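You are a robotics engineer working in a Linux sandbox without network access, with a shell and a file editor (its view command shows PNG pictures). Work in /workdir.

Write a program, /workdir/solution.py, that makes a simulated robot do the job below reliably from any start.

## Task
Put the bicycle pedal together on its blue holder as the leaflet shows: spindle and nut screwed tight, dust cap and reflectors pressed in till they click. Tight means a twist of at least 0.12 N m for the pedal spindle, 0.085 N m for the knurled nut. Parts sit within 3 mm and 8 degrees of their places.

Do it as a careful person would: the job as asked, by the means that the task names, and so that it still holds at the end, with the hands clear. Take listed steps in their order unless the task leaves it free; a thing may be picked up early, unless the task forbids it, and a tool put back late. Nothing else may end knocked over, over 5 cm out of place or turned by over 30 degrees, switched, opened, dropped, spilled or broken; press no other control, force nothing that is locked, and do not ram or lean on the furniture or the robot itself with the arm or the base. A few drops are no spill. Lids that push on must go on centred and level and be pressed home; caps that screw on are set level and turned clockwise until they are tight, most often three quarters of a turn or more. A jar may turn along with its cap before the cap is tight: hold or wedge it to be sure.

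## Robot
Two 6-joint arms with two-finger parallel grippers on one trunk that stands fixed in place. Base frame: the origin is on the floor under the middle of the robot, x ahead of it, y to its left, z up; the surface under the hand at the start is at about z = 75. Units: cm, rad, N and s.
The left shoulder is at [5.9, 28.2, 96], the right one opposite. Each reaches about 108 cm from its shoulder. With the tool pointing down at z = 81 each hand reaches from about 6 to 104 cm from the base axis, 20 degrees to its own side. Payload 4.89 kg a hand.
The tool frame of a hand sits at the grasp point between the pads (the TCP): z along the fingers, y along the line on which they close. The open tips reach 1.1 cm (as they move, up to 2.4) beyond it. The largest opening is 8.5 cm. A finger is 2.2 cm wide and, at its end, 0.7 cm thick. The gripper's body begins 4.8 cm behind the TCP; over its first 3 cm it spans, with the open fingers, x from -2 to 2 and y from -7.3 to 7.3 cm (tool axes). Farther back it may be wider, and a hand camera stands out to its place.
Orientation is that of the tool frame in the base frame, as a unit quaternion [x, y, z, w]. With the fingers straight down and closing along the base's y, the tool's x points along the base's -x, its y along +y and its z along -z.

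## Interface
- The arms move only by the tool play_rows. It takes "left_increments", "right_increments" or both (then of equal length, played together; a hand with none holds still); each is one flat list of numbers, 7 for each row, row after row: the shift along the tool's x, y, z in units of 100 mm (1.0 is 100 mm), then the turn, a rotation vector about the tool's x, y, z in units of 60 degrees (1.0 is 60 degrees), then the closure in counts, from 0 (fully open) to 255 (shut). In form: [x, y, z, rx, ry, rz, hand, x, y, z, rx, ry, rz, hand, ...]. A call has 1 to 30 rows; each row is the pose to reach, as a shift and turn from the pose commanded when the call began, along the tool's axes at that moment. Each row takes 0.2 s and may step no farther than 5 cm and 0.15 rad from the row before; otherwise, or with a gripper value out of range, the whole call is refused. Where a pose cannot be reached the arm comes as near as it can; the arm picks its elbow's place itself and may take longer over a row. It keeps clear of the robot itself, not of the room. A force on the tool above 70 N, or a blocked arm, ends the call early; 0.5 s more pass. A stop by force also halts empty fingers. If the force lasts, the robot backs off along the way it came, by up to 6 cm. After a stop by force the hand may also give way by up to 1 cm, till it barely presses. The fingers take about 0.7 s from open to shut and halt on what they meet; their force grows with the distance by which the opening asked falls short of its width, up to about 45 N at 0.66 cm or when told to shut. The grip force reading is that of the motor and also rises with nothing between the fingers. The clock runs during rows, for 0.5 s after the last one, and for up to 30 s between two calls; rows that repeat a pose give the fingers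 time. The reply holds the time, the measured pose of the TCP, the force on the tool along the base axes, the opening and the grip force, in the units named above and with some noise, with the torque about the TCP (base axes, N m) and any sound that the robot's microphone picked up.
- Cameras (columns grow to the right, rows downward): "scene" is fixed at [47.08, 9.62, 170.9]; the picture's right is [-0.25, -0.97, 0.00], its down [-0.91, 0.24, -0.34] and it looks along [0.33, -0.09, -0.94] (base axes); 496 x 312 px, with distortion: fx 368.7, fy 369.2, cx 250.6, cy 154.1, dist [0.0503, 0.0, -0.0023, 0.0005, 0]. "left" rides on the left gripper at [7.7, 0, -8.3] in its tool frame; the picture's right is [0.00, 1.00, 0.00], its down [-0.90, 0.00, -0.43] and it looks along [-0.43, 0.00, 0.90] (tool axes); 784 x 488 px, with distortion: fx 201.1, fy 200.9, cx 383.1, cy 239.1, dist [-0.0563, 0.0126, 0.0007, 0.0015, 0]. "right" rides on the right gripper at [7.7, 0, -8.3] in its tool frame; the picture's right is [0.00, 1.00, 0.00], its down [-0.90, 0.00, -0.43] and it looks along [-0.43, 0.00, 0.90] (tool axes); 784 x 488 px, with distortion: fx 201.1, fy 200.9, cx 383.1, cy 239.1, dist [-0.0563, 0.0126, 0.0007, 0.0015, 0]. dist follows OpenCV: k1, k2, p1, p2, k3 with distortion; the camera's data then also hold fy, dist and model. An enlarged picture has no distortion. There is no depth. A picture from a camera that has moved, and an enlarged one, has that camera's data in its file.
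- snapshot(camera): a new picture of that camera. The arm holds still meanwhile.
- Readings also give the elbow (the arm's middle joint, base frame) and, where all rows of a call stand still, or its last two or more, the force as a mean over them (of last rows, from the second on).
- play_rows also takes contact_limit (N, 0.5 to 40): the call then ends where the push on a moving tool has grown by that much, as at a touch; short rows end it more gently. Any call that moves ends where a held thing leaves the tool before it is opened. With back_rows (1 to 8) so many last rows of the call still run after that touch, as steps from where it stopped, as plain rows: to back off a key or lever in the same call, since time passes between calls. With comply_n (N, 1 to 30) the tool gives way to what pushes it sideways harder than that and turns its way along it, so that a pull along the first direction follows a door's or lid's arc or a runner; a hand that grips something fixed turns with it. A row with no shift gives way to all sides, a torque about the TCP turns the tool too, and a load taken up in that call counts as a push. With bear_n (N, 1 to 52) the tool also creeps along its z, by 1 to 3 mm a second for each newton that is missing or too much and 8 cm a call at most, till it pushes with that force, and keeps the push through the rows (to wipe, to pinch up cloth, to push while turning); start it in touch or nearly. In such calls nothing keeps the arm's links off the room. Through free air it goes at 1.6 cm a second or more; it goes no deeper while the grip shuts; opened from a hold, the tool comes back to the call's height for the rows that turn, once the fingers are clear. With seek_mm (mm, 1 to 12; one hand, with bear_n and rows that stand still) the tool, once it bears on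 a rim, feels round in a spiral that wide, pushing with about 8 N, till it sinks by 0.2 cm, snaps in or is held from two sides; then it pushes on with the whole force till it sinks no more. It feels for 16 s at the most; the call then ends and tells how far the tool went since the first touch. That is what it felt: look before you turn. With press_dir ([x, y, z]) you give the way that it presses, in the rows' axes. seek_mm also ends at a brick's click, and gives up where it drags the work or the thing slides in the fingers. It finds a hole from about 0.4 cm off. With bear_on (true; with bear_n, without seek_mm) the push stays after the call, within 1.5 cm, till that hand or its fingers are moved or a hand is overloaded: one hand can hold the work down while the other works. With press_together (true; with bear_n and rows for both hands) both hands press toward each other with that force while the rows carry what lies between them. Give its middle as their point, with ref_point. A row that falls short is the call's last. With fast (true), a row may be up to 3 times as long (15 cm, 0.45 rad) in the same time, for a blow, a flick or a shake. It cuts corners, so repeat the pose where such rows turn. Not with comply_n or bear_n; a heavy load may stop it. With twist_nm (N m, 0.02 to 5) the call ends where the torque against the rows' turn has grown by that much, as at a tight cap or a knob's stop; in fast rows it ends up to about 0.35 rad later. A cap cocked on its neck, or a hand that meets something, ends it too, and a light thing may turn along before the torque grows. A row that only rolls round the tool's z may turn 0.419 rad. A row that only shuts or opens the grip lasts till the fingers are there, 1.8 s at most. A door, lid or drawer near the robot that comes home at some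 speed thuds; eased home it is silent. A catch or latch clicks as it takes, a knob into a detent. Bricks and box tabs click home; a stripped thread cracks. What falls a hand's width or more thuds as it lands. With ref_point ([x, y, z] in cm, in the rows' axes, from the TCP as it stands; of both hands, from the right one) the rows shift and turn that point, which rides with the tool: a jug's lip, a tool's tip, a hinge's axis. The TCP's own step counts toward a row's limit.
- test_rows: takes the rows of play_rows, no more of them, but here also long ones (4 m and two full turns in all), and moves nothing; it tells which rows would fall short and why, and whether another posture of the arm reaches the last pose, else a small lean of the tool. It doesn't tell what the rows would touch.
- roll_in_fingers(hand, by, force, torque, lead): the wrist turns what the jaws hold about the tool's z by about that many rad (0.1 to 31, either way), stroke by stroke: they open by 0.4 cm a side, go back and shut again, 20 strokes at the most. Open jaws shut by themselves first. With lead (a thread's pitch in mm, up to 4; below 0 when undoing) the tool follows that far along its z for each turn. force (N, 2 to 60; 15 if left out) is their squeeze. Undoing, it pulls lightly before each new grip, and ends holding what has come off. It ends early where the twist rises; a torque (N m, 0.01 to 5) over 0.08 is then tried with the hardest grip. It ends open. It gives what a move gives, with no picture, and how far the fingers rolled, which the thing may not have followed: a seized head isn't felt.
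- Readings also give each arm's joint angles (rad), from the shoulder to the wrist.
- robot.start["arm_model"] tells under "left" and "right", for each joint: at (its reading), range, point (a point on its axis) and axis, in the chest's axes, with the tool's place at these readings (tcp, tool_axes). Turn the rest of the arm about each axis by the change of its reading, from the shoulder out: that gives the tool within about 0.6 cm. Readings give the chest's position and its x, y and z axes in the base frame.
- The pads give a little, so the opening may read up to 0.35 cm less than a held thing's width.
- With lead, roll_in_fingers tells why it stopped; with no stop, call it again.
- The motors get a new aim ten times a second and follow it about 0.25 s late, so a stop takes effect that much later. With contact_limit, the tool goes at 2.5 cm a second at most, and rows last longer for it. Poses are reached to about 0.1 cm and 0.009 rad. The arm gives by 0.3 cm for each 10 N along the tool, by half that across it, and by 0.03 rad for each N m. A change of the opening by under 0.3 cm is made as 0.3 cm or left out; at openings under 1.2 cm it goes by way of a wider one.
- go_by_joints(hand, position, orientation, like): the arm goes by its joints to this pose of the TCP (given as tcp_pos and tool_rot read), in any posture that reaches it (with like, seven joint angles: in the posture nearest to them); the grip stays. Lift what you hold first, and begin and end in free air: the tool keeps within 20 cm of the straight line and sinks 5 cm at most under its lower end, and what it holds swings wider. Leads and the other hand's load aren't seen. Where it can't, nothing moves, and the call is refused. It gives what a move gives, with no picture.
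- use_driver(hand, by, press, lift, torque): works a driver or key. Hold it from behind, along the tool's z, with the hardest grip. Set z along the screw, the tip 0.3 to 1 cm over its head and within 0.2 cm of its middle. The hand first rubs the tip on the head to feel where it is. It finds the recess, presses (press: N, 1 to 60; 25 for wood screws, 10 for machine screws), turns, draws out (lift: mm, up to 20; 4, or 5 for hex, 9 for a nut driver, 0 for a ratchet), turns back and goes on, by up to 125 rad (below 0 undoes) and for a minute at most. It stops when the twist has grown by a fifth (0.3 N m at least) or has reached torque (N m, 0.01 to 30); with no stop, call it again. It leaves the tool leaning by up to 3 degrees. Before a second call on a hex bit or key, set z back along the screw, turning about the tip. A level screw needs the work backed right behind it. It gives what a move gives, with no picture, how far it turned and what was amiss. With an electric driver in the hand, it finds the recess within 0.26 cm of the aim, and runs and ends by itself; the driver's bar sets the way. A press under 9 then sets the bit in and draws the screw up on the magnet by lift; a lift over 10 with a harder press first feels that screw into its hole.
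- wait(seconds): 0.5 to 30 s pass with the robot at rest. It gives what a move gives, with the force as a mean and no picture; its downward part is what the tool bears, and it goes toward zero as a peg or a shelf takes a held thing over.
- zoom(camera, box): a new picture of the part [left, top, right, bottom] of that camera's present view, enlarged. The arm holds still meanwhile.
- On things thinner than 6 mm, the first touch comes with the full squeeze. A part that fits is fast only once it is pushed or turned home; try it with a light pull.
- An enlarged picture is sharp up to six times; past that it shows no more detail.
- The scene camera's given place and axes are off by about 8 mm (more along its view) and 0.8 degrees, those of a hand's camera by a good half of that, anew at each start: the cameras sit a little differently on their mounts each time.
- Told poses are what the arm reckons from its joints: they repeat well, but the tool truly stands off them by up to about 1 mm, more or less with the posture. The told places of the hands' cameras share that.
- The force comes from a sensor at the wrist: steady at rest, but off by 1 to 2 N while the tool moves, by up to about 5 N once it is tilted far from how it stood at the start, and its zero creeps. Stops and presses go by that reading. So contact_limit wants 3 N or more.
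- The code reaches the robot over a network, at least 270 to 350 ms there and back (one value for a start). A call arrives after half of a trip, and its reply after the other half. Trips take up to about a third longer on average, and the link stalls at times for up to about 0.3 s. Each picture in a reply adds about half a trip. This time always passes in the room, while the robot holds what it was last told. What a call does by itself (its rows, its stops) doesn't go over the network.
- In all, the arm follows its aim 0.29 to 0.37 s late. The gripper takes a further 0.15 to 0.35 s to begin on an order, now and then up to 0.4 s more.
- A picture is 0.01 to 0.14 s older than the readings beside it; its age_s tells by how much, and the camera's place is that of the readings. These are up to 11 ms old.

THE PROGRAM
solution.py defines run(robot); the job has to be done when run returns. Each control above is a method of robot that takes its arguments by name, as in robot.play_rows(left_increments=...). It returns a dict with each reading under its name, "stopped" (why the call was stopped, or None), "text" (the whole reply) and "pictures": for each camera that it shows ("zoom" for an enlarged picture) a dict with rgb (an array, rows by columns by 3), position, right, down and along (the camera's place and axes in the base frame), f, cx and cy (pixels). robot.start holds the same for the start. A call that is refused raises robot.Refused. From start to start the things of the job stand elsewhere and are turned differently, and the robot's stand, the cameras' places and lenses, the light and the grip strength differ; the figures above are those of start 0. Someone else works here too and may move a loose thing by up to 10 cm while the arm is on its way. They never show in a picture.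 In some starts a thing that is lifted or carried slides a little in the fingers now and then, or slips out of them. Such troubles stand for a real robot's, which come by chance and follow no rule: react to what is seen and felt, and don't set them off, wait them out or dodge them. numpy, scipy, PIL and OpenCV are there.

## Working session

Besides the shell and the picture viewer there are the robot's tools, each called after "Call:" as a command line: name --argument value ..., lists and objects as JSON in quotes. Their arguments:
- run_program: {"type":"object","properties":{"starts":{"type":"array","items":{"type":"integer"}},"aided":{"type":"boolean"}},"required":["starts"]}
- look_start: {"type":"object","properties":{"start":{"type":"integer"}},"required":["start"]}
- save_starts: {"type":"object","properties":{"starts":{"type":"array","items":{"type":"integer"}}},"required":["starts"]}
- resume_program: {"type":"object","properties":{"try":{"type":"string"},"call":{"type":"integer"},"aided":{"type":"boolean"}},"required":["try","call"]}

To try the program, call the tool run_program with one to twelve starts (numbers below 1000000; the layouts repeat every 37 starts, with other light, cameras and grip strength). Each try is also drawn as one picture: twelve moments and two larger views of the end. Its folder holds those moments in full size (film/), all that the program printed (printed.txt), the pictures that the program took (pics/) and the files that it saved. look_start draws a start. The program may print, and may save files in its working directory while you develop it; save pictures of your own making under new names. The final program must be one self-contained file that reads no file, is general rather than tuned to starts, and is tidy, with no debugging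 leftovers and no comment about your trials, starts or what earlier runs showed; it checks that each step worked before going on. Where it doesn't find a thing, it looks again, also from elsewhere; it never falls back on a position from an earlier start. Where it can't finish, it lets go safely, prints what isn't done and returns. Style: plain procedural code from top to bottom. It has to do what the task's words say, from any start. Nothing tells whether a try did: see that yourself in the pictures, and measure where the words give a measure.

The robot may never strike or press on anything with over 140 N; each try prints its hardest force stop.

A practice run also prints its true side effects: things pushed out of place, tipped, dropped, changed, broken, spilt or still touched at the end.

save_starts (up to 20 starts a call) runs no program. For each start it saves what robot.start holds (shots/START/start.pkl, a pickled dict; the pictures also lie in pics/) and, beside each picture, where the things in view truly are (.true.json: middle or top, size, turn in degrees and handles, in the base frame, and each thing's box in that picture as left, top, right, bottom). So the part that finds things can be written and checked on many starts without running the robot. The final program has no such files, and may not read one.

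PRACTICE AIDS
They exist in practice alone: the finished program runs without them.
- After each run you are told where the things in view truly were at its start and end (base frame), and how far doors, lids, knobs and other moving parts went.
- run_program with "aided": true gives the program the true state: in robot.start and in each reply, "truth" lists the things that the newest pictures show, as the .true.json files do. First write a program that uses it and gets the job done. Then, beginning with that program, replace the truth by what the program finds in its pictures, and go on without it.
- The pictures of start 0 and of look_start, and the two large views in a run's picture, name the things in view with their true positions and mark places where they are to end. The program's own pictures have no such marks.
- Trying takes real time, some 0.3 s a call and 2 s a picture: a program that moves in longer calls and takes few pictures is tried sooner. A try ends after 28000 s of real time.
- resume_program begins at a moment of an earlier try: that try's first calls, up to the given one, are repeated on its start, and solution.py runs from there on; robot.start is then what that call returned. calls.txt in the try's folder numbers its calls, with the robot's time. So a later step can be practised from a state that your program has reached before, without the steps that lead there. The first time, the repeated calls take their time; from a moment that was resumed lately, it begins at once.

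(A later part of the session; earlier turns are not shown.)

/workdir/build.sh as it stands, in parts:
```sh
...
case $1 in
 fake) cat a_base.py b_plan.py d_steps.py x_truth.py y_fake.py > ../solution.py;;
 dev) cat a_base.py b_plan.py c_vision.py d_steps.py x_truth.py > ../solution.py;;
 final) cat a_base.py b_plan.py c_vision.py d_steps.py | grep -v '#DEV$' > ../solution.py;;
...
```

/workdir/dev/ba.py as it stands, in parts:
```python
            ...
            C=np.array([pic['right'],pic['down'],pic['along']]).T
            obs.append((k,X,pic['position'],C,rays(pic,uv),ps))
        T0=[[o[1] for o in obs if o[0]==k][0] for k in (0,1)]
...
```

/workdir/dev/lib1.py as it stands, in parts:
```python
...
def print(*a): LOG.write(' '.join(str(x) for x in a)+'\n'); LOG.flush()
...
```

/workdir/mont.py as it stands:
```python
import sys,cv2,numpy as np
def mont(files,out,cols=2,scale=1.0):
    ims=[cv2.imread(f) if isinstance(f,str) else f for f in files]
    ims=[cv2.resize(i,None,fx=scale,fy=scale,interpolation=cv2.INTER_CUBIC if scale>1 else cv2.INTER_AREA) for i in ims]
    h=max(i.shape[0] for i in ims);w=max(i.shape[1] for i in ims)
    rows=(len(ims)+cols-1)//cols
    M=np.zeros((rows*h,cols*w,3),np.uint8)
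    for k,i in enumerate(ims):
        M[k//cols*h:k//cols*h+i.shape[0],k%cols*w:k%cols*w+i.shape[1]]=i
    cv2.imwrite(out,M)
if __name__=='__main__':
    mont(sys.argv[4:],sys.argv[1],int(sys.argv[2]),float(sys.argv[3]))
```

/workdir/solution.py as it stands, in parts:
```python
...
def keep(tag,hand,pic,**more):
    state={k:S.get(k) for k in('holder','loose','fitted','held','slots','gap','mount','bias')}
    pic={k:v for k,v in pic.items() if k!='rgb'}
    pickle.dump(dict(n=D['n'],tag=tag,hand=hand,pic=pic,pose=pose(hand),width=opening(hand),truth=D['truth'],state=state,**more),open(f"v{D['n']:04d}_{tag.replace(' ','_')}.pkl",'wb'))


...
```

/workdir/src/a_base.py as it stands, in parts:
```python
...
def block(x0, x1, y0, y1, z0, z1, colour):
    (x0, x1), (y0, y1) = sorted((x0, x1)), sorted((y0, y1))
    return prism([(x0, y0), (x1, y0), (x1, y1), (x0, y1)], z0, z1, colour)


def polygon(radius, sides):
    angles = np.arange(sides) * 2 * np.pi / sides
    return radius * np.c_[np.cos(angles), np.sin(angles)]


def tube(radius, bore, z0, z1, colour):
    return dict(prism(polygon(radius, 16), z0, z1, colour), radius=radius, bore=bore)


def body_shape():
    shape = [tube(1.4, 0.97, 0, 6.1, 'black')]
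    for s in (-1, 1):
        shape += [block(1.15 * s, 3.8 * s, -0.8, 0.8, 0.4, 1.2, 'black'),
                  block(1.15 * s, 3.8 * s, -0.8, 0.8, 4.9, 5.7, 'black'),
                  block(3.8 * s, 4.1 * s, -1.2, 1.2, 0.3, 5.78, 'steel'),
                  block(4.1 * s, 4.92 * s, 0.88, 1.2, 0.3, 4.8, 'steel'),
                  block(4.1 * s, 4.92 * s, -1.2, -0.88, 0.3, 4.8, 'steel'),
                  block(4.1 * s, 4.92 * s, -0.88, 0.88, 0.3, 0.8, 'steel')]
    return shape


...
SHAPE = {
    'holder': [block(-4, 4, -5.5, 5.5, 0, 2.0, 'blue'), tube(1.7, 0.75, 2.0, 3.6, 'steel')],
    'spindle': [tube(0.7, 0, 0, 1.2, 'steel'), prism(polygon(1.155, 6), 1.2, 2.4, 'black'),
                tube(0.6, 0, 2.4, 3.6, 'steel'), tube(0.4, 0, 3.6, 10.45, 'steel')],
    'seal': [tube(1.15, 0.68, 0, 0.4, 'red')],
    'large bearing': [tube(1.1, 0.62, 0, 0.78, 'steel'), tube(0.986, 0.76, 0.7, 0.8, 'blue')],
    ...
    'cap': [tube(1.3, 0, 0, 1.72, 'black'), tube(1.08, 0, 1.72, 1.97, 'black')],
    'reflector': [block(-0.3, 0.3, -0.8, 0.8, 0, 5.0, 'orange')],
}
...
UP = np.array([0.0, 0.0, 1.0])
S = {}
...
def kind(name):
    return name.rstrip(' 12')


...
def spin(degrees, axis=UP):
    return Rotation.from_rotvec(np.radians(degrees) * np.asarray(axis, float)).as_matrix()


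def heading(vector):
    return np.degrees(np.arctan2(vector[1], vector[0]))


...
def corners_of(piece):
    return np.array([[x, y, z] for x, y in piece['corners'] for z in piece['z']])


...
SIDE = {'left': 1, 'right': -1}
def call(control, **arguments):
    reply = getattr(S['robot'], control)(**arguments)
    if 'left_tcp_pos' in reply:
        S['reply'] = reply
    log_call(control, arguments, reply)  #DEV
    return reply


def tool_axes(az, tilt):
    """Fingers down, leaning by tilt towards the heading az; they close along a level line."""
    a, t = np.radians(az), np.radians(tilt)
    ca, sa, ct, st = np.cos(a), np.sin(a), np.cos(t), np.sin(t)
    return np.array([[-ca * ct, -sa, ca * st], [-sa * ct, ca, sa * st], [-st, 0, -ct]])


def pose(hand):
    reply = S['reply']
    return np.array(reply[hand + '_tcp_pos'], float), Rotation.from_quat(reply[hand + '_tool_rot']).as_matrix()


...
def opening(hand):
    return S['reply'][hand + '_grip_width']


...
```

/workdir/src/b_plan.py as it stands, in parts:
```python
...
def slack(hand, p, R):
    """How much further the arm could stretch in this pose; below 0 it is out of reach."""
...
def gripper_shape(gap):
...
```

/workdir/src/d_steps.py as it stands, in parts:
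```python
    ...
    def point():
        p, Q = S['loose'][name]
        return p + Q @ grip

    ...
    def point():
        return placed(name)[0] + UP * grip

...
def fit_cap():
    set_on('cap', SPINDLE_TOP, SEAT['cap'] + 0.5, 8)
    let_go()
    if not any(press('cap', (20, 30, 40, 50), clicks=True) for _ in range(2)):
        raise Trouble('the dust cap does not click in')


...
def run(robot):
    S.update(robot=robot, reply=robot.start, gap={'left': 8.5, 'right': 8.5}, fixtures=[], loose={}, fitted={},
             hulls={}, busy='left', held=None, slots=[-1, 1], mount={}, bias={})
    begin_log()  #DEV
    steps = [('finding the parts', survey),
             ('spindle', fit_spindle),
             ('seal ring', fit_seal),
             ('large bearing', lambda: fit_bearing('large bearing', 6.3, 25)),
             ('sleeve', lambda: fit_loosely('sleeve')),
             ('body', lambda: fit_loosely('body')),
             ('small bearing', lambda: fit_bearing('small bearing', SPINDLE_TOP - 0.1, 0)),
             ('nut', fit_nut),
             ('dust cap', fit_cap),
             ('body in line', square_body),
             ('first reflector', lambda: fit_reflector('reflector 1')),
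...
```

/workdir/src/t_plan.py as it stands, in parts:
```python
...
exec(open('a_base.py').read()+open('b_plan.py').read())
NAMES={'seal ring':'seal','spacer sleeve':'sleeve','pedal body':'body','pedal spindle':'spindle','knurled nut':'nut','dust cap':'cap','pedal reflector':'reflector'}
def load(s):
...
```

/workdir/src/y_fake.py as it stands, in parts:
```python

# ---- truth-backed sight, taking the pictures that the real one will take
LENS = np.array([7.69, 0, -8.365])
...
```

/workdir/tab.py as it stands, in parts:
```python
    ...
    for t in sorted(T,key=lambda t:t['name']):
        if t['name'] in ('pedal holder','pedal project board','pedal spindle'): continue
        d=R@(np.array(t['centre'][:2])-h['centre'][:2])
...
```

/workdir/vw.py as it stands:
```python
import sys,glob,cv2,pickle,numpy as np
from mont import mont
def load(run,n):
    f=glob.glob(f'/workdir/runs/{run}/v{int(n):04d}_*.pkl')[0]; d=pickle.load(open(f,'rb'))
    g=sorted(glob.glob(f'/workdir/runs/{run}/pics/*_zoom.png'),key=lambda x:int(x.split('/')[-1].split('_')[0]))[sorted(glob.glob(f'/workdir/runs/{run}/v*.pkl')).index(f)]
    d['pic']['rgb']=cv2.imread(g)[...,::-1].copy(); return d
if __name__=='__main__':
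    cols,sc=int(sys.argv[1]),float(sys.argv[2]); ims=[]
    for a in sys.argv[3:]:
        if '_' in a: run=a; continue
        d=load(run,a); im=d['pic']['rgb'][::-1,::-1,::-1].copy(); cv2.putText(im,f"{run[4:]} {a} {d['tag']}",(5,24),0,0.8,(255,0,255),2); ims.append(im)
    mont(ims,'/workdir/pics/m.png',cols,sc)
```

View /workdir/pics/m.png

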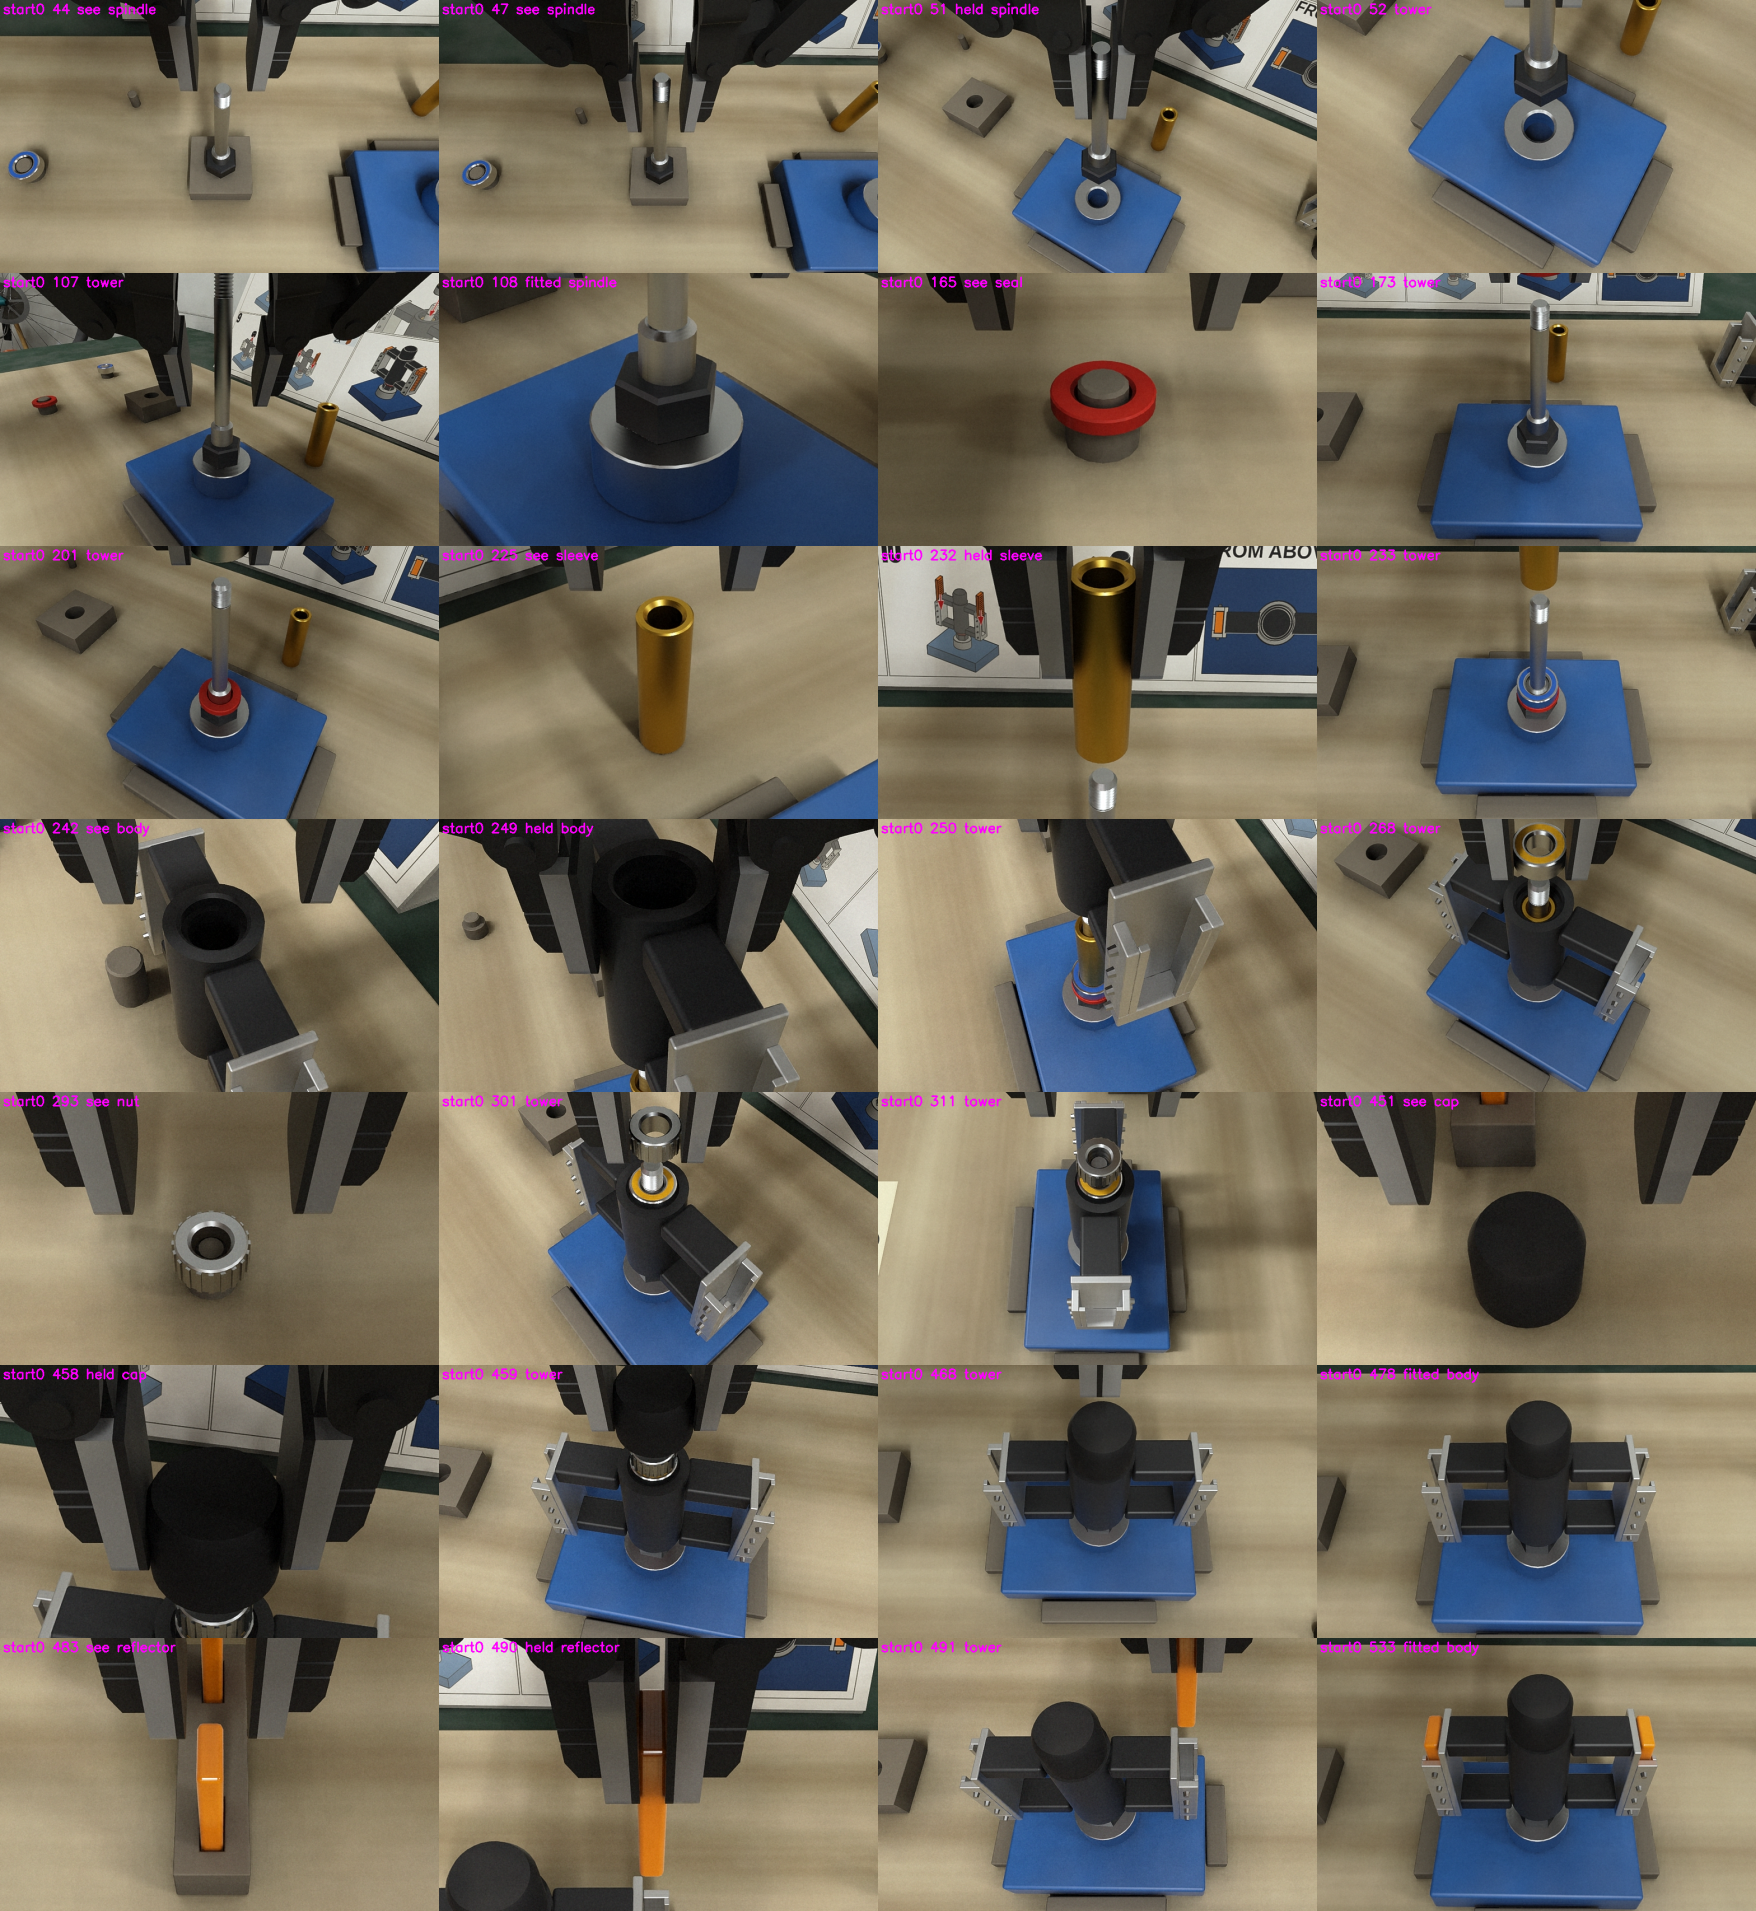

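```bash
cd /workdir/src; cat > c_vision.py <<'E'


# ---------------------------------------------------------------- pictures

LENS = np.array([7.69, 0, -8.365])
LENS_AXES = np.array([[0, 1, 0], [-0.9026, 0, -0.4305], [-0.4305, 0, 0.9026]]).T
CHANNEL = {'blue': 0, 'red': 1, 'yellow': 2, 'orange': 2, 'black': 3}


def look(hand, point, radius):
    """An enlarged picture of what lies within a radius of a point."""
    p, R = pose(hand)
    x, y, depth = (point - p - R @ LENS) @ R @ LENS_AXES
    x, y = x / depth, y / depth
    square = min(x * x + y * y, 4.0)
    f = 201 * (1 - 0.0563 * square + 0.0126 * square ** 2)
    half = np.array([392, 244]) / np.clip(244 * depth / (201 * radius * np.hypot(1, y)), 1, 6)
    middle = np.clip([383 + f * x, 239 + f * y], half, [784, 488] - half)
    picture = call('zoom', camera=hand, box=[int(round(v)) for v in (*(middle - half), *(middle + half))])
    keep(hand, picture['pictures']['zoom'])  #DEV
    return view_of(hand, picture['pictures']['zoom'])


def view_of(hand, picture):
    """A picture with its camera, the gripper in it, and maps of how blue, red, yellow and bright it is."""
    rgb = cv2.GaussianBlur(picture['rgb'].astype(np.float32), (0, 0), 0.8)
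    r, g, b = rgb[..., 0], rgb[..., 1], rgb[..., 2]
    maps = [((b - r) / (b + r + 12) - 0.08) / 0.3, ((r - g) / (r + g + 12) - 0.2) / 0.3,
            ((r - b) / (r + b + 12) - 0.33) / 0.3]
    maps = np.dstack([np.clip(m, 0, 1) for m in maps] + [np.log(rgb.max(-1) + 12) / 0.55])
    return {'hand': hand, 'rgb': rgb, 'maps': maps, 'f': picture['f'], 'middle': np.array([picture['cx'], picture['cy']]),
            'told': (np.array(picture['position']), np.array([picture[k] for k in ('right', 'down', 'along')]).T),
            'gripper': (gripper_shape(max(opening(hand), 0))[:-1], *pose(hand))}


def camera_of(view, mount=None):
    mount = S['mount'][view['hand']] if mount is None else mount
    eye, axes = view['told']
    return eye + axes @ mount[:3], axes @ Rotation.from_rotvec(mount[3:]).as_matrix()


def project(view, points, mount=None):
    eye, axes = camera_of(view, mount)
    q = (points - eye) @ axes
    return view['f'] * q[..., :2] / np.maximum(q[..., 2:], 0.5) + view['middle']


def pixel_size(view, point):
    eye, axes = camera_of(view)
    return (point - eye) @ axes[:, 2] / view['f']


def inside(view, pixels, border=0):
    return ((pixels >= border) & (pixels < np.array(view['rgb'].shape[1::-1]) - 1 - border)).all(-1)


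# ---------------------------------------------------------------- what a shape should look like

def circle_span(radius, origin, rays):
    a, b = (rays[:, :2] ** 2).sum(1) + 1e-12, rays[:, :2] @ origin[:2]
    square = b * b - a * (origin[:2] @ origin[:2] - radius ** 2)
    root = np.sqrt(np.maximum(square, 0))
    return np.where(square > 0, (-b - root) / a, np.inf), np.where(square > 0, (-b + root) / a, -np.inf)


def hit_distance(piece, origin, rays):
    """How far each ray goes till it meets the piece."""
    low, high = (np.array(piece['z'])[:, None] - origin[2]) / (rays[:, 2] + 1e-12)
    near, far = np.minimum(low, high), np.maximum(low, high)
    if 'radius' in piece:
        enter, leave = circle_span(piece['radius'], origin, rays)
        near, far = np.maximum(near, enter), np.minimum(far, leave)
        enter, leave = circle_span(piece['bore'], origin, rays)
        near = np.where((enter < near) & (near < leave), leave, near)
    else:
        corners = piece['corners']
        outward = (np.roll(corners, -1, 0) - corners)[:, ::-1] * [1, -1]
        slope = rays[:, :2] @ outward.T + 1e-12
        crossing = ((corners - origin[:2]) * outward).sum(1) / slope
        near = np.maximum(near, np.where(slope < 0, crossing, -np.inf).max(1))
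        far = np.minimum(far, np.where(slope > 0, crossing, np.inf).min(1))
    return np.where((0 < near) & (near < far), near, np.inf)


def edge_points(piece, eye, spacing):
    """Points along the edges of a piece, and along its outline as seen from the eye, with their directions."""
    z0, z1 = piece['z']
    lines, parts = [], []
    if 'radius' in piece:
        for radius in (piece['radius'], piece['bore']):
            around = polygon(1, max(12, int(2 * np.pi * radius / spacing)))
            for z in (z0, z1) if radius else ():
                parts.append(np.c_[radius * around, np.full(len(around), z), -around[:, 1], around[:, 0], 0 * around[:, 0]])
        if np.hypot(*eye[:2]) > piece['radius']:
            for side in (-1, 1):
                a = np.arctan2(eye[1], eye[0]) + side * np.arccos(piece['radius'] / np.hypot(*eye[:2]))
                lines.append([[piece['radius'] * np.cos(a), piece['radius'] * np.sin(a), z] for z in (z0, z1)])
    else:
        for a, b in zip(piece['corners'], np.roll(piece['corners'], -1, 0)):
            lines += [[[*a, z0], [*a, z1]], [[*a, z0], [*b, z0]], [[*a, z1], [*b, z1]]]
    for a, b in np.array(lines):
        length = np.linalg.norm(b - a)
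        count = int(round(length / spacing))
        shares = (np.arange(count) + 0.5) / max(count, 1)
        parts.append(np.c_[a + np.outer(shares, b - a), np.tile((b - a) / length, (count, 1))])
    return np.vstack(parts)


def outline(view, things, others, spacing):
    """The visible edges of some things: points, normals in the picture, and the contrast expected at each."""
    eye, axes = camera_of(view)
    points, ways = [], []
    for shape, p, Q in things:
        local = np.vstack([edge_points(piece, (eye - p) @ Q, spacing) for piece in shape])
        points.append(local[:, :3] @ Q.T + p)
        ways.append(local[:, 3:] @ Q.T)
    points, ways = np.vstack(points), np.vstack(ways)
    pixels = project(view, points)
    normals = (project(view, points + 0.01 * ways) - pixels)[:, ::-1] * [1, -1]
    normals /= np.linalg.norm(normals, axis=1, keepdims=True) + 1e-12
    probes = np.vstack([pixels, pixels - normals, pixels + normals])
    rays = np.c_[(probes - view['middle']) / view['f'], np.ones(len(probes))] @ axes.T
    depth, channel = np.full(len(rays), np.inf), np.full(len(rays), 4)
    for shape, p, Q in things + others:
        for piece in shape:
            distance = hit_distance(piece, (eye - p) @ Q, rays @ Q)
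            channel[distance < depth] = CHANNEL.get(piece['colour'], 4)
            depth = np.minimum(depth, distance)
    seen = inside(view, pixels, 4) & (depth[:len(points)] > (points - eye) @ axes[:, 2] - 0.03)
    _, before, after = channel.reshape(3, -1)
    sign = np.sign(after - before)
    channel = np.where(sign == 0, 3, np.minimum(before, after))
    sign = np.where(channel == 3, -sign, sign)
    weight = np.where(sign == 0, np.where(before == 4, 0.6, 0.25), 1.0)
    return {'points': points[seen], 'normals': normals[seen], 'channel': channel[seen], 'sign': sign[seen],
            'weight': weight[seen]}


def blurred(view, blur):
    blur = max(1, int(round(blur)))
    if blur not in view:
        view[blur] = cv2.GaussianBlur(view['maps'], (0, 0), 0.6 * blur) if blur > 1 else view['maps']
    return view[blur], blur


def contrast(view, edges, pixels, blur):
    """How well the picture shows the expected contrast across each edge point at these pixels, from -1 to 1."""
    maps, blur = blurred(view, blur)
    sides = []
    for side in (-1, 1):
        spots = np.rint(pixels + side * (blur + 0.5) * edges['normals']).astype(int)
        sides.append(maps[np.clip(spots[..., 1], 0, maps.shape[0] - 1), np.clip(spots[..., 0], 0, maps.shape[1] - 1),
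                          edges['channel']])
    step = sides[0] - sides[1]
    return np.clip(np.where(edges['sign'] == 0, np.abs(step), step * edges['sign']), -1, 1)


def agreement(view, edges, points, blur):
    """The mean contrast along the edges, were they at these points."""
    return contrast(view, edges, project(view, points), blur) @ edges['weight'] / (edges['weight'].sum() + 3)


def matches(view, edges, reach):
    """For each edge point the pixel on its normal where the picture's edge lies, and how clear that is."""
    pixels = project(view, edges['points'])
    offsets = np.arange(-reach - 1.5, reach + 1.6, 0.5)
    spots = pixels + offsets[:, None, None] * edges['normals']
    values = map_coordinates(view['maps'], [spots[..., 1], spots[..., 0], np.broadcast_to(edges['channel'], spots.shape[:2])],
                             order=1, mode='nearest')
    step = values[:-6] - values[6:]
    step = np.where(edges['sign'] == 0, np.abs(step), step * edges['sign'])
    offsets = offsets[3:-3, None]
    peak = (step * (1 - 0.5 * (offsets / reach) ** 2)).argmax(0)
    near = np.maximum(step, 0) ** 3 * (np.abs(offsets - offsets[peak, 0]) <= 1.5)
    shift_by = (near * offsets).sum(0) / (near.sum(0) + 1e-9)
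    clear = np.clip(2 * step[peak, np.arange(len(peak))] - 0.1, 0, 1) * edges['weight']
    return pixels + shift_by[:, None] * edges['normals'], clear


# ---------------------------------------------------------------- fitting shapes to pictures

def displace(points, pivot, frame, change):
    """Points moved by changes of (x, y, z in cm; turns about x, y, z in degrees) in a frame through a pivot."""
    change = np.atleast_2d(change)
    turns = Rotation.from_rotvec(np.radians(change[:, 3:]) @ frame.T).as_matrix()
    return (points - pivot) @ turns.transpose(0, 2, 1) + (pivot + change[:, :3] @ frame.T)[:, None]


def fit(view, things, others, pivot, leeway, frame=np.eye(3)):
    """Moves things, as one and within a leeway, till their edges lie on the picture's.

    Gives their new places and a score from 0 (not there) to about 1.
    """
    leeway = np.array(leeway, float)
    free = leeway > 0
    pixel = pixel_size(view, pivot)
    size = max(np.linalg.norm(corners_of(piece) @ Q.T + p - pivot, axis=1).max() for shape, p, Q in things for piece in shape)
    unit = np.r_[np.full(3, pixel), np.full(3, np.degrees(pixel / size))]

    def apply(change):
        origin_and_axes = [displace(np.vstack([p, p + Q.T]), pivot, frame, change)[0] for _, p, Q in things]
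        return [(thing[0], rows[0], (rows[1:] - rows[0]).T) for thing, rows in zip(things, origin_and_axes)]

    span = leeway / unit
    while span.max() > 3:
        blur = 2.0
        while np.prod(2 * np.ceil(span / (1.5 * blur)) + 1) > 4000:
            blur *= 1.2
        edges = outline(view, things, others, max(0.04 * size, 6 * pixel))
        if len(edges['points']) < 12:
            return [thing[1:] for thing in things], 0.0
        ticks = [np.linspace(-s, s, 2 * int(np.ceil(s / (1.5 * blur))) + 1) for s in span]
        changes = np.stack(np.meshgrid(*ticks), -1).reshape(-1, 6) * unit
        scores = agreement(view, edges, displace(edges['points'], pivot, frame, changes), blur)
        best = changes[np.argmax(scores - 0.01 * ((changes[:, free] / leeway[free]) ** 2).sum(1))]
        things, pivot = apply(best), pivot + frame @ best[:3]
        span = np.minimum(span, 2.5 * blur) * (blur > 2)
    for reach in (4, 3, 2):
        edges = outline(view, things, others, max(0.015 * size, 4 * pixel))
        if len(edges['points']) < 12:
            return [thing[1:] for thing in things], 0.0
        targets, clear = matches(view, edges, reach)
        moved_to = project(view, displace(edges['points'], pivot, frame, np.vstack([np.zeros(6), np.diag(unit)[free]])))
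        misses = ((targets - moved_to[0]) * edges['normals']).sum(1)
        slopes = ((moved_to[1:] - moved_to[0]) * edges['normals']).sum(2).T
        amounts = np.zeros(free.sum())
        for _ in range(5):
            weights = clear / (1 + ((misses - slopes @ amounts) / (0.4 * reach)) ** 2)
            amounts = np.linalg.solve(slopes.T * weights @ slopes + 0.1 * np.eye(free.sum()), slopes.T * weights @ misses)
        change = amounts @ np.diag(unit)[free]
        things, pivot = apply(change), pivot + frame @ change[:3]
    edges = outline(view, things, others, max(0.015 * size, 4 * pixel))
    return [thing[1:] for thing in things], agreement(view, edges, edges['points'], max(1, 0.03 / pixel))


def calibrate(hand, views):
    """Finds how the hand's camera really sits, and where the holder is, from views of the holder."""
    for leeway in ((1.5, 1.5, 1.5, 0, 0, 6), (0.2, 0.2, 0.2, 0, 0, 1), (0.05, 0.05, 0, 0, 0, 0)):
        p, Q = S['holder']
        pairs = []
        for view in views:
            (where,), score = fit(view, [(SHAPE['holder'], p, Q)], [view['gripper']], p + UP * 2, leeway)
            if score > 0.4:
                edges = outline(view, [(SHAPE['holder'], *where)], [view['gripper']], 0.15)
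                targets, clear = matches(view, edges, 2)
                local = (edges['points'] - where[0]) @ where[1]
                pairs.append((view, local, targets, edges['normals'] * (clear * (1 + (local[:, 2] > 3)))[:, None]))
        if len(pairs) < 4:
            return False

        def misses(x):
            each = [((project(view, local @ spin(x[9]).T + x[6:9], x[:6]) - targets) * normals).sum(1)
                    for view, local, targets, normals in pairs]
            return np.concatenate(each + [3 * x[:3], 200 * x[3:6]])

        x = least_squares(misses, np.r_[S['mount'][hand], p, heading(Q[:, 0])], loss='soft_l1', x_scale='jac').x
        S['mount'][hand], S['holder'] = x[:6], (x[6:9], spin(x[9]))
    note('calibrated', hand, len(pairs), x[:3], np.degrees(x[3:6]), x[6:], round(np.std(misses(x)), 2))  #DEV
    return True
E
python3 - <<'E'
s=open('a_base.py').read()
s=s.replace("tube(1.7, 0.75, 2.0, 3.6, 'steel')]","tube(1.7, 0.65, 2.0, 3.55, 'blue'), tube(1.7, 0.75, 3.55, 3.6, 'steel')]")
open('a_base.py','w').write(s)
E
cat > /workdir/off.py <<'E'
# offline harness
import sys,glob,time,pickle
sys.path.insert(0,'/workdir')
from vw import load
from mont import mont
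exec(''.join(open('/workdir/src/'+f).read() for f in ('a_base.py','b_plan.py','c_vision.py','d_steps.py')))
np.set_printoptions(precision=2, suppress=True, linewidth=220)
NAMES={'seal ring':'seal','spacer sleeve':'sleeve','pedal body':'body','pedal spindle':'spindle','knurled nut':'nut','dust cap':'cap','pedal reflector':'reflector','pedal holder':'holder'}
def note(*a): print(*a)
def index(run): return [(int(f.split('/')[-1][1:5]),f.split('/')[-1][6:-4]) for f in sorted(glob.glob(f'/workdir/runs/{run}/v*.pkl'))]
def enter(run,n,mount=None):
    d=load(run,n); S.update(d['state']); S.update(hulls={},fixtures=[])
    h=d['hand']; S['reply']={h+'_tcp_pos':d['pose'][0],h+'_tool_rot':Rotation.from_matrix(d['pose'][1]).as_quat(),h+'_grip_width':d['width']}
    if mount is not None: S['mount']=mount
    elif not S['mount']: S['mount']={'left':np.zeros(6),'right':np.zeros(6)}
    d['view']=view_of(h,d['pic']); return d
def truths(d,name): return [t for t in d['truth'] if NAMES.get(t['name'],t['name'])==kind(name)]
def overlay(view,things,others=(),sc=1,label='',sp=None):
    im=cv2.resize((255*(view['rgb'][...,::-1]/255.)**0.8).astype(np.uint8),None,fx=sc,fy=sc,interpolation=cv2.INTER_CUBIC)
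    if things:
        e=outline(view,things,list(others),sp or 6*pixel_size(view,things[0][1]))
        for (u,v),s in zip(project(view,e['points']),e['sign']): cv2.circle(im,(int(round((u+.5)*sc-.5)),int(round((v+.5)*sc-.5))),1,(255,0,255) if s else (0,255,0),-1)
    im=im[::-1,::-1].copy(); cv2.putText(im,label,(5,22),0,0.7,(255,255,0),2); return im
def cal(run,tag='cal'):
    out={}; M={'left':np.zeros(6),'right':np.zeros(6)}
    for h in SIDE:
        ds=[d for d in (enter(run,n,M) for n,t in index(run) if t in tag.split(',')) if d['hand']==h]
        S['holder']=ds[0]['state']['holder']; t0=time.time()
        ok=calibrate(h,[d['view'] for d in ds]); out[h]=(S['holder'],ds)
    return M,out
E
cd /workdir; cat > t1.py <<'E'
from off import *
ims=[]
for run in ('021_start0','021_start6','021_start19','021_start1'):
    t0=time.time(); M,out=cal(run); print(run,time.time()-t0)
    for h in SIDE:
        H,ds=out[h]
        print('   ',h,[np.round((fit(d['view'],[(SHAPE['holder'],*H)],[],H[0],(.1,.1,0,0,0,0))[0][0][0]-H[0])[:2]*10,1).tolist() for d in ds])
    if run=='021_start0': ims=[overlay(d['view'],[(SHAPE['holder'],*out['left'][0])],sc=1) for d in out['left'][1][:4]]
mont(ims,'pics/m.png',2,1.0)
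E
python3 t1.py; cd dev; python3 ba.py | grep cam | head -4
```

```text
calibrated left 6 [ 0.09 -0.51 -0.52] [-0.67  0.33 -0.48] [83.94  4.08 76.1   0.37] 1.15
calibrated right 4 [0.25 0.21 0.09] [-0.91 -1.08  0.69] [83.88  4.02 76.06 -1.02] 1.1
021_start0 5.753542423248291
    left [[-0.2, 0.0], [-0.2, -0.1], [-0.1, 0.2], [0.1, -0.1], [-0.1, -0.2], [0.1, 0.2]]
    right [[0.0, -0.0], [-0.2, 0.0], [-0.2, 0.1], [-0.0, -0.1]]
calibrated left 4 [-0.31 -0.37  0.99] [-0.33  0.8   0.5 ] [84.09 -6.03 76.13  0.38] 1.16
calibrated right 6 [-0.53 -0.35 -0.53] [ 0.35  0.42 -0.35] [84.06 -5.89 76.28  0.43] 1.14
021_start6 5.613799810409546
    left [[0.1, -0.0], [-0.2, 0.2], [-0.3, 0.0], [0.1, -0.0]]
    right [[0.0, -0.2], [-0.1, 0.1], [0.1, -0.0], [0.0, 0.1], [-0.3, 0.3], [-0.1, 0.0]]
calibrated left 4 [-0.04 -0.   -0.18] [-0.68  0.33  0.21] [88.85  3.98 76.19  0.21] 1.07
021_start19 3.1683075428009033
    left [[-0.1, 0.1], [-0.0, -0.2], [-0.0, -0.1], [-0.2, 0.1]]
    right [[-2.3, -0.2], [2.0, -2.0], [-1.0, -2.0]]
calibrated left 5 [-0.16  0.07 -1.13] [-0.05  0.56 -0.38] [89.    9.07 76.33  0.75] 1.04
021_start1 3.2221388816833496
    left [[-0.1, -0.1], [-0.2, -0.0], [0.1, -0.0], [-0.0, -0.0], [-0.0, 0.3]]
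    right [[1.0, 1.0], [4.5, 3.4]]
0 left cam [ 0.232 -0.377 -0.293] [-0.307 -0.121 -0.082] boss [-0.056  0.092  0.035  1.697] ring [-0.043  0.075  0.096  0.986] rms 0.009
0 right cam [0.018 0.444 0.333] [-0.405 -0.245  0.16 ] boss [-0.099  0.032  0.083  1.695] ring [-0.053  0.047  0.081  0.791] rms 0.0119
6 left cam [-0.194 -0.141  1.168] [0.263 0.412 0.71 ] boss [ 0.092 -0.026  0.043  1.702] ring [ 0.098 -0.027  0.092  0.986] rms 0.0098
6 right cam [-0.487 -0.464 -0.278] [0.325 0.173 0.078] boss [0.068 0.108 0.071 1.71 ] ring [0.063 0.107 0.103 0.795] rms 0.0103
```

View /workdir/pics/m.png

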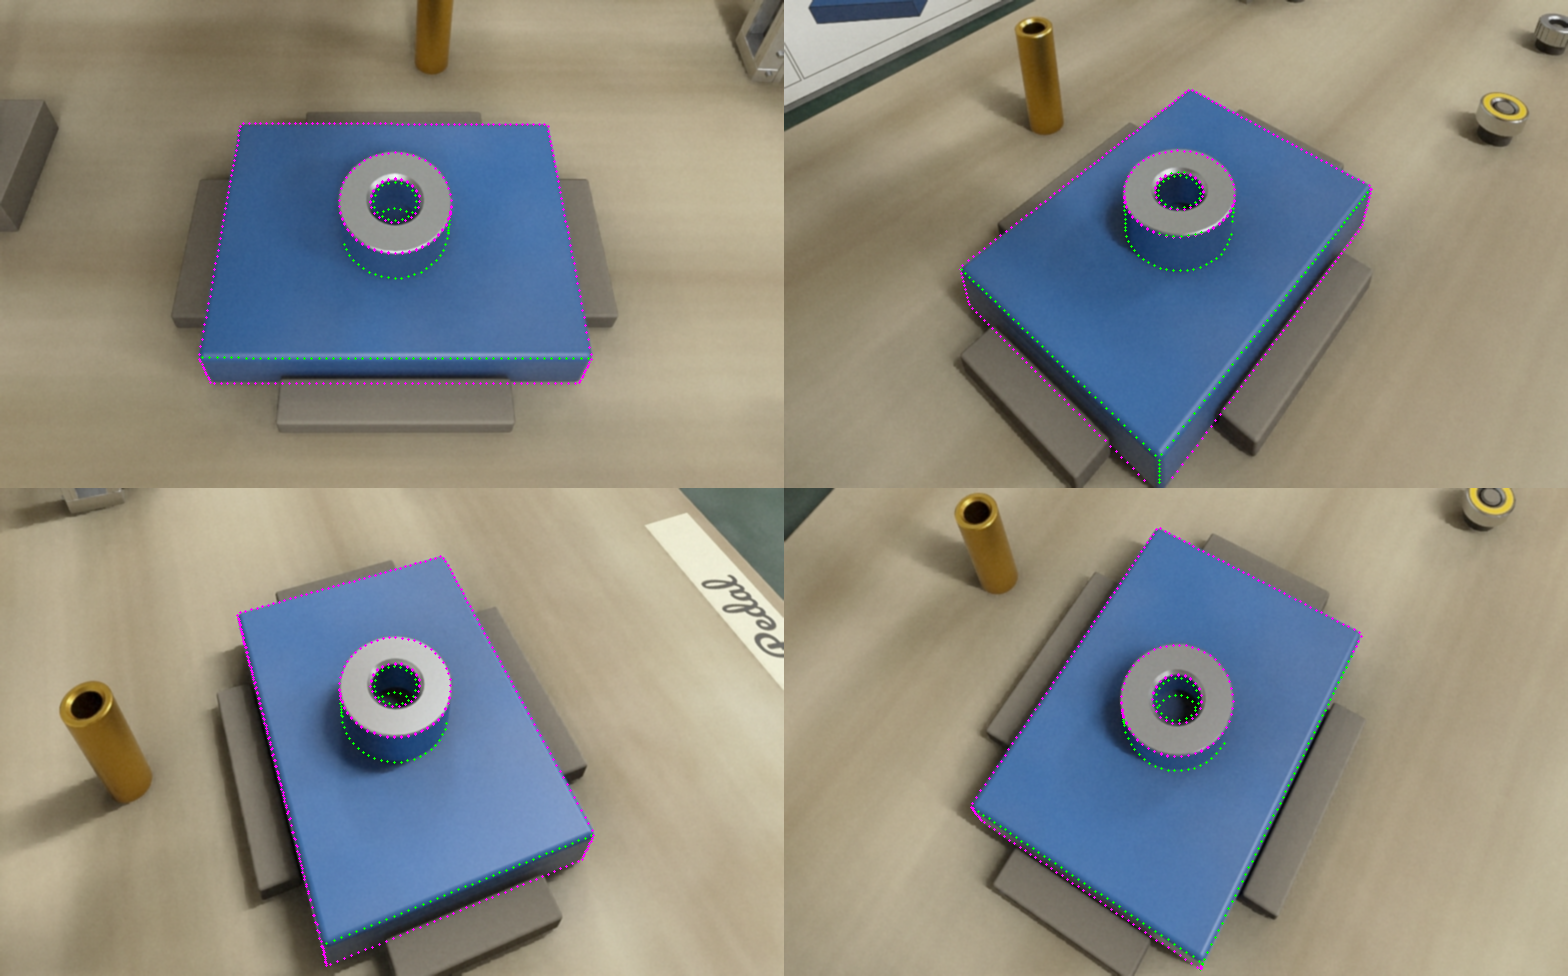

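```bash
cd /workdir; python3 - <<'E'
def sub(f,a,b):
    s=open(f).read(); assert a in s,(f,a); open(f,'w').write(s.replace(a,b,1))
sub('src/a_base.py',"""[block(-4, 4, -5.5, 5.5, 0, 2.0, 'blue'), tube(1.7, 0.65, 2.0, 3.55, 'blue'), tube(1.7, 0.75, 3.55, 3.6, 'steel')]""",
"""[blunt(block(-3.97, 3.97, -5.47, 5.47, 0, 1.9, 'blue')), block(-3.96, 3.96, -5.46, 5.46, 1.9, 1.96, 'blue'),
               blunt(tube(1.69, 0.65, 1.9, 3.56, 'blue')), tube(1.7, 0, 3.56, 3.6, 'steel')]""")
sub('src/a_base.py',"def body_shape():",'''def blunt(piece):
    """A piece whose own edges are of no use in pictures."""
    return dict(piece, blunt=True)


def body_shape():''')
sub('src/c_vision.py',"for piece in shape])\n        points.append","for piece in shape if 'blunt' not in piece])\n        points.append")
sub('src/c_vision.py',"weight = np.where(sign == 0, np.where(before == 4, 0.6, 0.25), 1.0)","weight = np.where(sign == 0, np.array([0, 0.25, 0.25, 0.25, 0.6])[before], 1.0)\n    seen &= weight > 0")
E
cat > t2.py <<'E'
from off import *
# dims by joint BA
for run in ('021_start0','021_start6','021_start19','021_start1'):
    M,out=cal(run,'cal,calz')
    for h in SIDE:
        H,ds=out[h]
        if len(ds)<8: continue
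        P=[]
        for d in ds:
            v=d['view']; e=outline(v,[(SHAPE['holder'],*H)],[v['gripper']],0.15); t,c=matches(v,e,3); L=(e['points']-H[0])@H[1]
            ok=(np.abs(L[:,2]-1.93)>0.02)
            P.append((v,L[ok],t[ok],(e['normals']*c[:,None])[ok]))
        def mis(x):
            o=[]
            for v,L,t,n in P:
                boss=L[:,2:]>3
                L2=np.where(boss,L*[1+x[10]/1.7,1+x[10]/1.7,1]+[0,0,0]+x[14]*(L[:,2:]<3.58)*UP,L*[1+x[11]/3.96,1+x[12]/5.46,1]+[0,0,x[13]])
                o.append(((project(v,L2@spin(x[9]).T+x[6:9],x[:6])-t)*n).sum(1))
            return np.concatenate(o)
        x=least_squares(mis,np.r_[M[h],H[0],heading(H[1][:,0]),np.zeros(5)],loss='soft_l1',x_scale='jac').x
        print('    free',h,x[:3],np.degrees(x[3:6]),x[6:10],np.round(x[10:],3),np.std(mis(x)).round(2))
E
python3 t2.py
cat > t3.py <<'E'
from off import *
rng=np.random.default_rng(0)
def poses(hand,H,L):
    out=[]
    for az,tilt,x,z in L:
        R=tool_axes(az*SIDE[hand],tilt); T=H+UP*3; tcp=T-R@[x,0,z]; tcp[2]=max(tcp[2],H[2]+14.5)
        inward=(np.r_[6,42*SIDE[hand]]-H[:2]); inward=np.r_[inward/np.linalg.norm(inward),0]
        for k in range(30):
            if slack(hand,tcp,R)>0.5: break
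            tcp=tcp+inward
        else: continue
        q=(T-tcp-R@LENS)@R@LENS_AXES
        u,v=q[:2]/q[2]
        if q[2]>5 and abs(u)<1.1 and -0.85<v<(0.08 if abs(u)<0.6 else 0.4): out.append((tcp,R))
    return out
def cov(hand,H,L):
    P=poses(hand,H,L); J=[]
    for tcp,R in P:
        C=R@LENS_AXES; q=(H+UP*3-tcp-R@LENS)@C; d=q/np.linalg.norm(q)
        W=(np.eye(3)-np.outer(d,d))/0.02+np.outer(d,d)/(0.003*np.linalg.norm(q))
        K=np.array([[0,-q[2],q[1]],[q[2],0,-q[0]],[-q[1],q[0],0]])
        J.append(W@np.c_[-np.eye(3),K,C.T,np.zeros(3)])
        J.append(np.r_[0,0,0,-(C.T@UP),0,0,0,1][None]/0.003)
    J.append(np.diag([1,1,1,60,60,60,.1,.1,.1,1])); J=np.vstack(J); V=np.linalg.inv(J.T@J)
    q=(np.array([0,0,2])-LENS)@LENS_AXES; K=np.array([[0,-q[2],q[1]],[q[2],0,-q[0]],[-q[1],q[0],0]]); A=np.c_[-np.eye(3),K,np.zeros((3,4))]
    return len(P),np.sqrt(V[8,8]),np.sqrt(np.trace(A@V@A.T))
cases=[('right',(89,9)),('right',(84,4)),('left',(84,-6)),('left',(89,-1)),('left',(84,9)),('right',(89,-6))]
def score(L): return np.mean([cov(h,np.r_[H,76.2],L)[2]**2 for h,H in cases])**.5
L0=[(0,20,4,14),(-50,30,4,12),(-110,20,4,14),(-60,10,4,20),(40,35,4,13),(-20,40,4,11)]
print([np.round(cov(h,np.r_[H,76.2],L0),3) for h,H in cases])
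pool=[(az,t,x,z) for az in range(-140,101,20) for t in (0,20,40,50) for x in (4,10,18) for z in (4,10,20)]
L=[]
for k in range(8):
    L.append(min(pool,key=lambda c:score(L+[c]) + (9 if c in L else 0)))
print(L,[np.round(cov(h,np.r_[H,76.2],L),3) for h,H in cases])
E
python3 t3.py
```

```text
calibrated left 12 [ 0.13 -0.61 -0.24] [-0.66  0.16 -0.29] [83.94  4.09 76.11  0.2 ] 1.15
calibrated right 8 [0.18 0.19 0.32] [-0.9  -0.87  0.58] [83.89  4.03 76.17 -0.76] 0.96
    free left [ 0.14 -0.45 -0.27] [-0.41  0.11 -0.2 ] [83.93  4.09 76.2   0.09] [ 0.01  0.01  0.01 -0.06  0.03] 0.64
    free right [0.17 0.33 0.29] [-0.62 -0.82  0.57] [83.9   4.03 76.2  -0.7 ] [ 0.01 -0.01  0.01 -0.03  0.03] 0.5
calibrated left 8 [-0.3  -0.34  1.18] [-0.12  0.74  0.61] [84.1  -6.03 76.19  0.24] 1.32
calibrated right 12 [-0.57 -0.57 -0.19] [ 0.22  0.47 -0.22] [84.06 -5.9  76.22  0.42] 1.07
    free left [-0.34 -0.05  0.41] [0.04 0.83 0.54] [84.1  -6.04 76.2   0.37] [ 0.08  0.14  0.22 -0.08  0.03] 0.7
    free right [-0.59 -0.41 -0.61] [ 0.25  0.53 -0.32] [84.05 -5.89 76.28  0.51] [ 0.04  0.08  0.09 -0.05  0.02] 0.73
calibrated left 8 [0.03 0.   0.05] [-0.48  0.07  0.45] [88.86  3.97 76.22 -0.08] 0.94
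calibrated right 6 [ 0.48  0.44 -0.69] [-0.88 -0.62  0.41] [88.99  3.95 76.15 -0.51] 0.93
    free left [0.03 0.09 0.41] [-0.07  0.02  0.47] [88.87  3.97 76.27 -0.13] [-0.02 -0.09 -0.09  0.    0.03] 0.47
calibrated left 10 [-0.11  0.01 -0.88] [-0.05  0.31  0.  ] [89.    9.06 76.37  0.35] 1.06
calibrated right 4 [-0.01 -0.29 -0.51] [-0.39 -0.28 -0.16] [88.93  9.08 76.43 -0.49] 0.75
    free left [-0.1   0.14 -1.08] [0.03 0.26 0.09] [89.01  9.06 76.43  0.26] [ 0.01  0.04  0.06 -0.04  0.03] 0.61
[array([6.  , 0.11, 0.14]), array([6.  , 0.12, 0.15]), array([6.  , 0.11, 0.15]), array([6.  , 0.11, 0.14]), array([6.  , 0.12, 0.15]), array([6.  , 0.12, 0.15])]
[(0, 0, 10, 20), (60, 50, 10, 4), (100, 0, 4, 4), (60, 50, 10, 20), (-80, 50, 10, 4), (-100, 0, 4, 4), (-120, 50, 10, 20), (100, 0, 4, 10)] [array([8.  , 0.02, 0.03]), array([8.  , 0.02, 0.03]), array([8.  , 0.02, 0.03]), array([8.  , 0.02, 0.03]), array([8.  , 0.02, 0.03]), array([8.  , 0.02, 0.03])]
```

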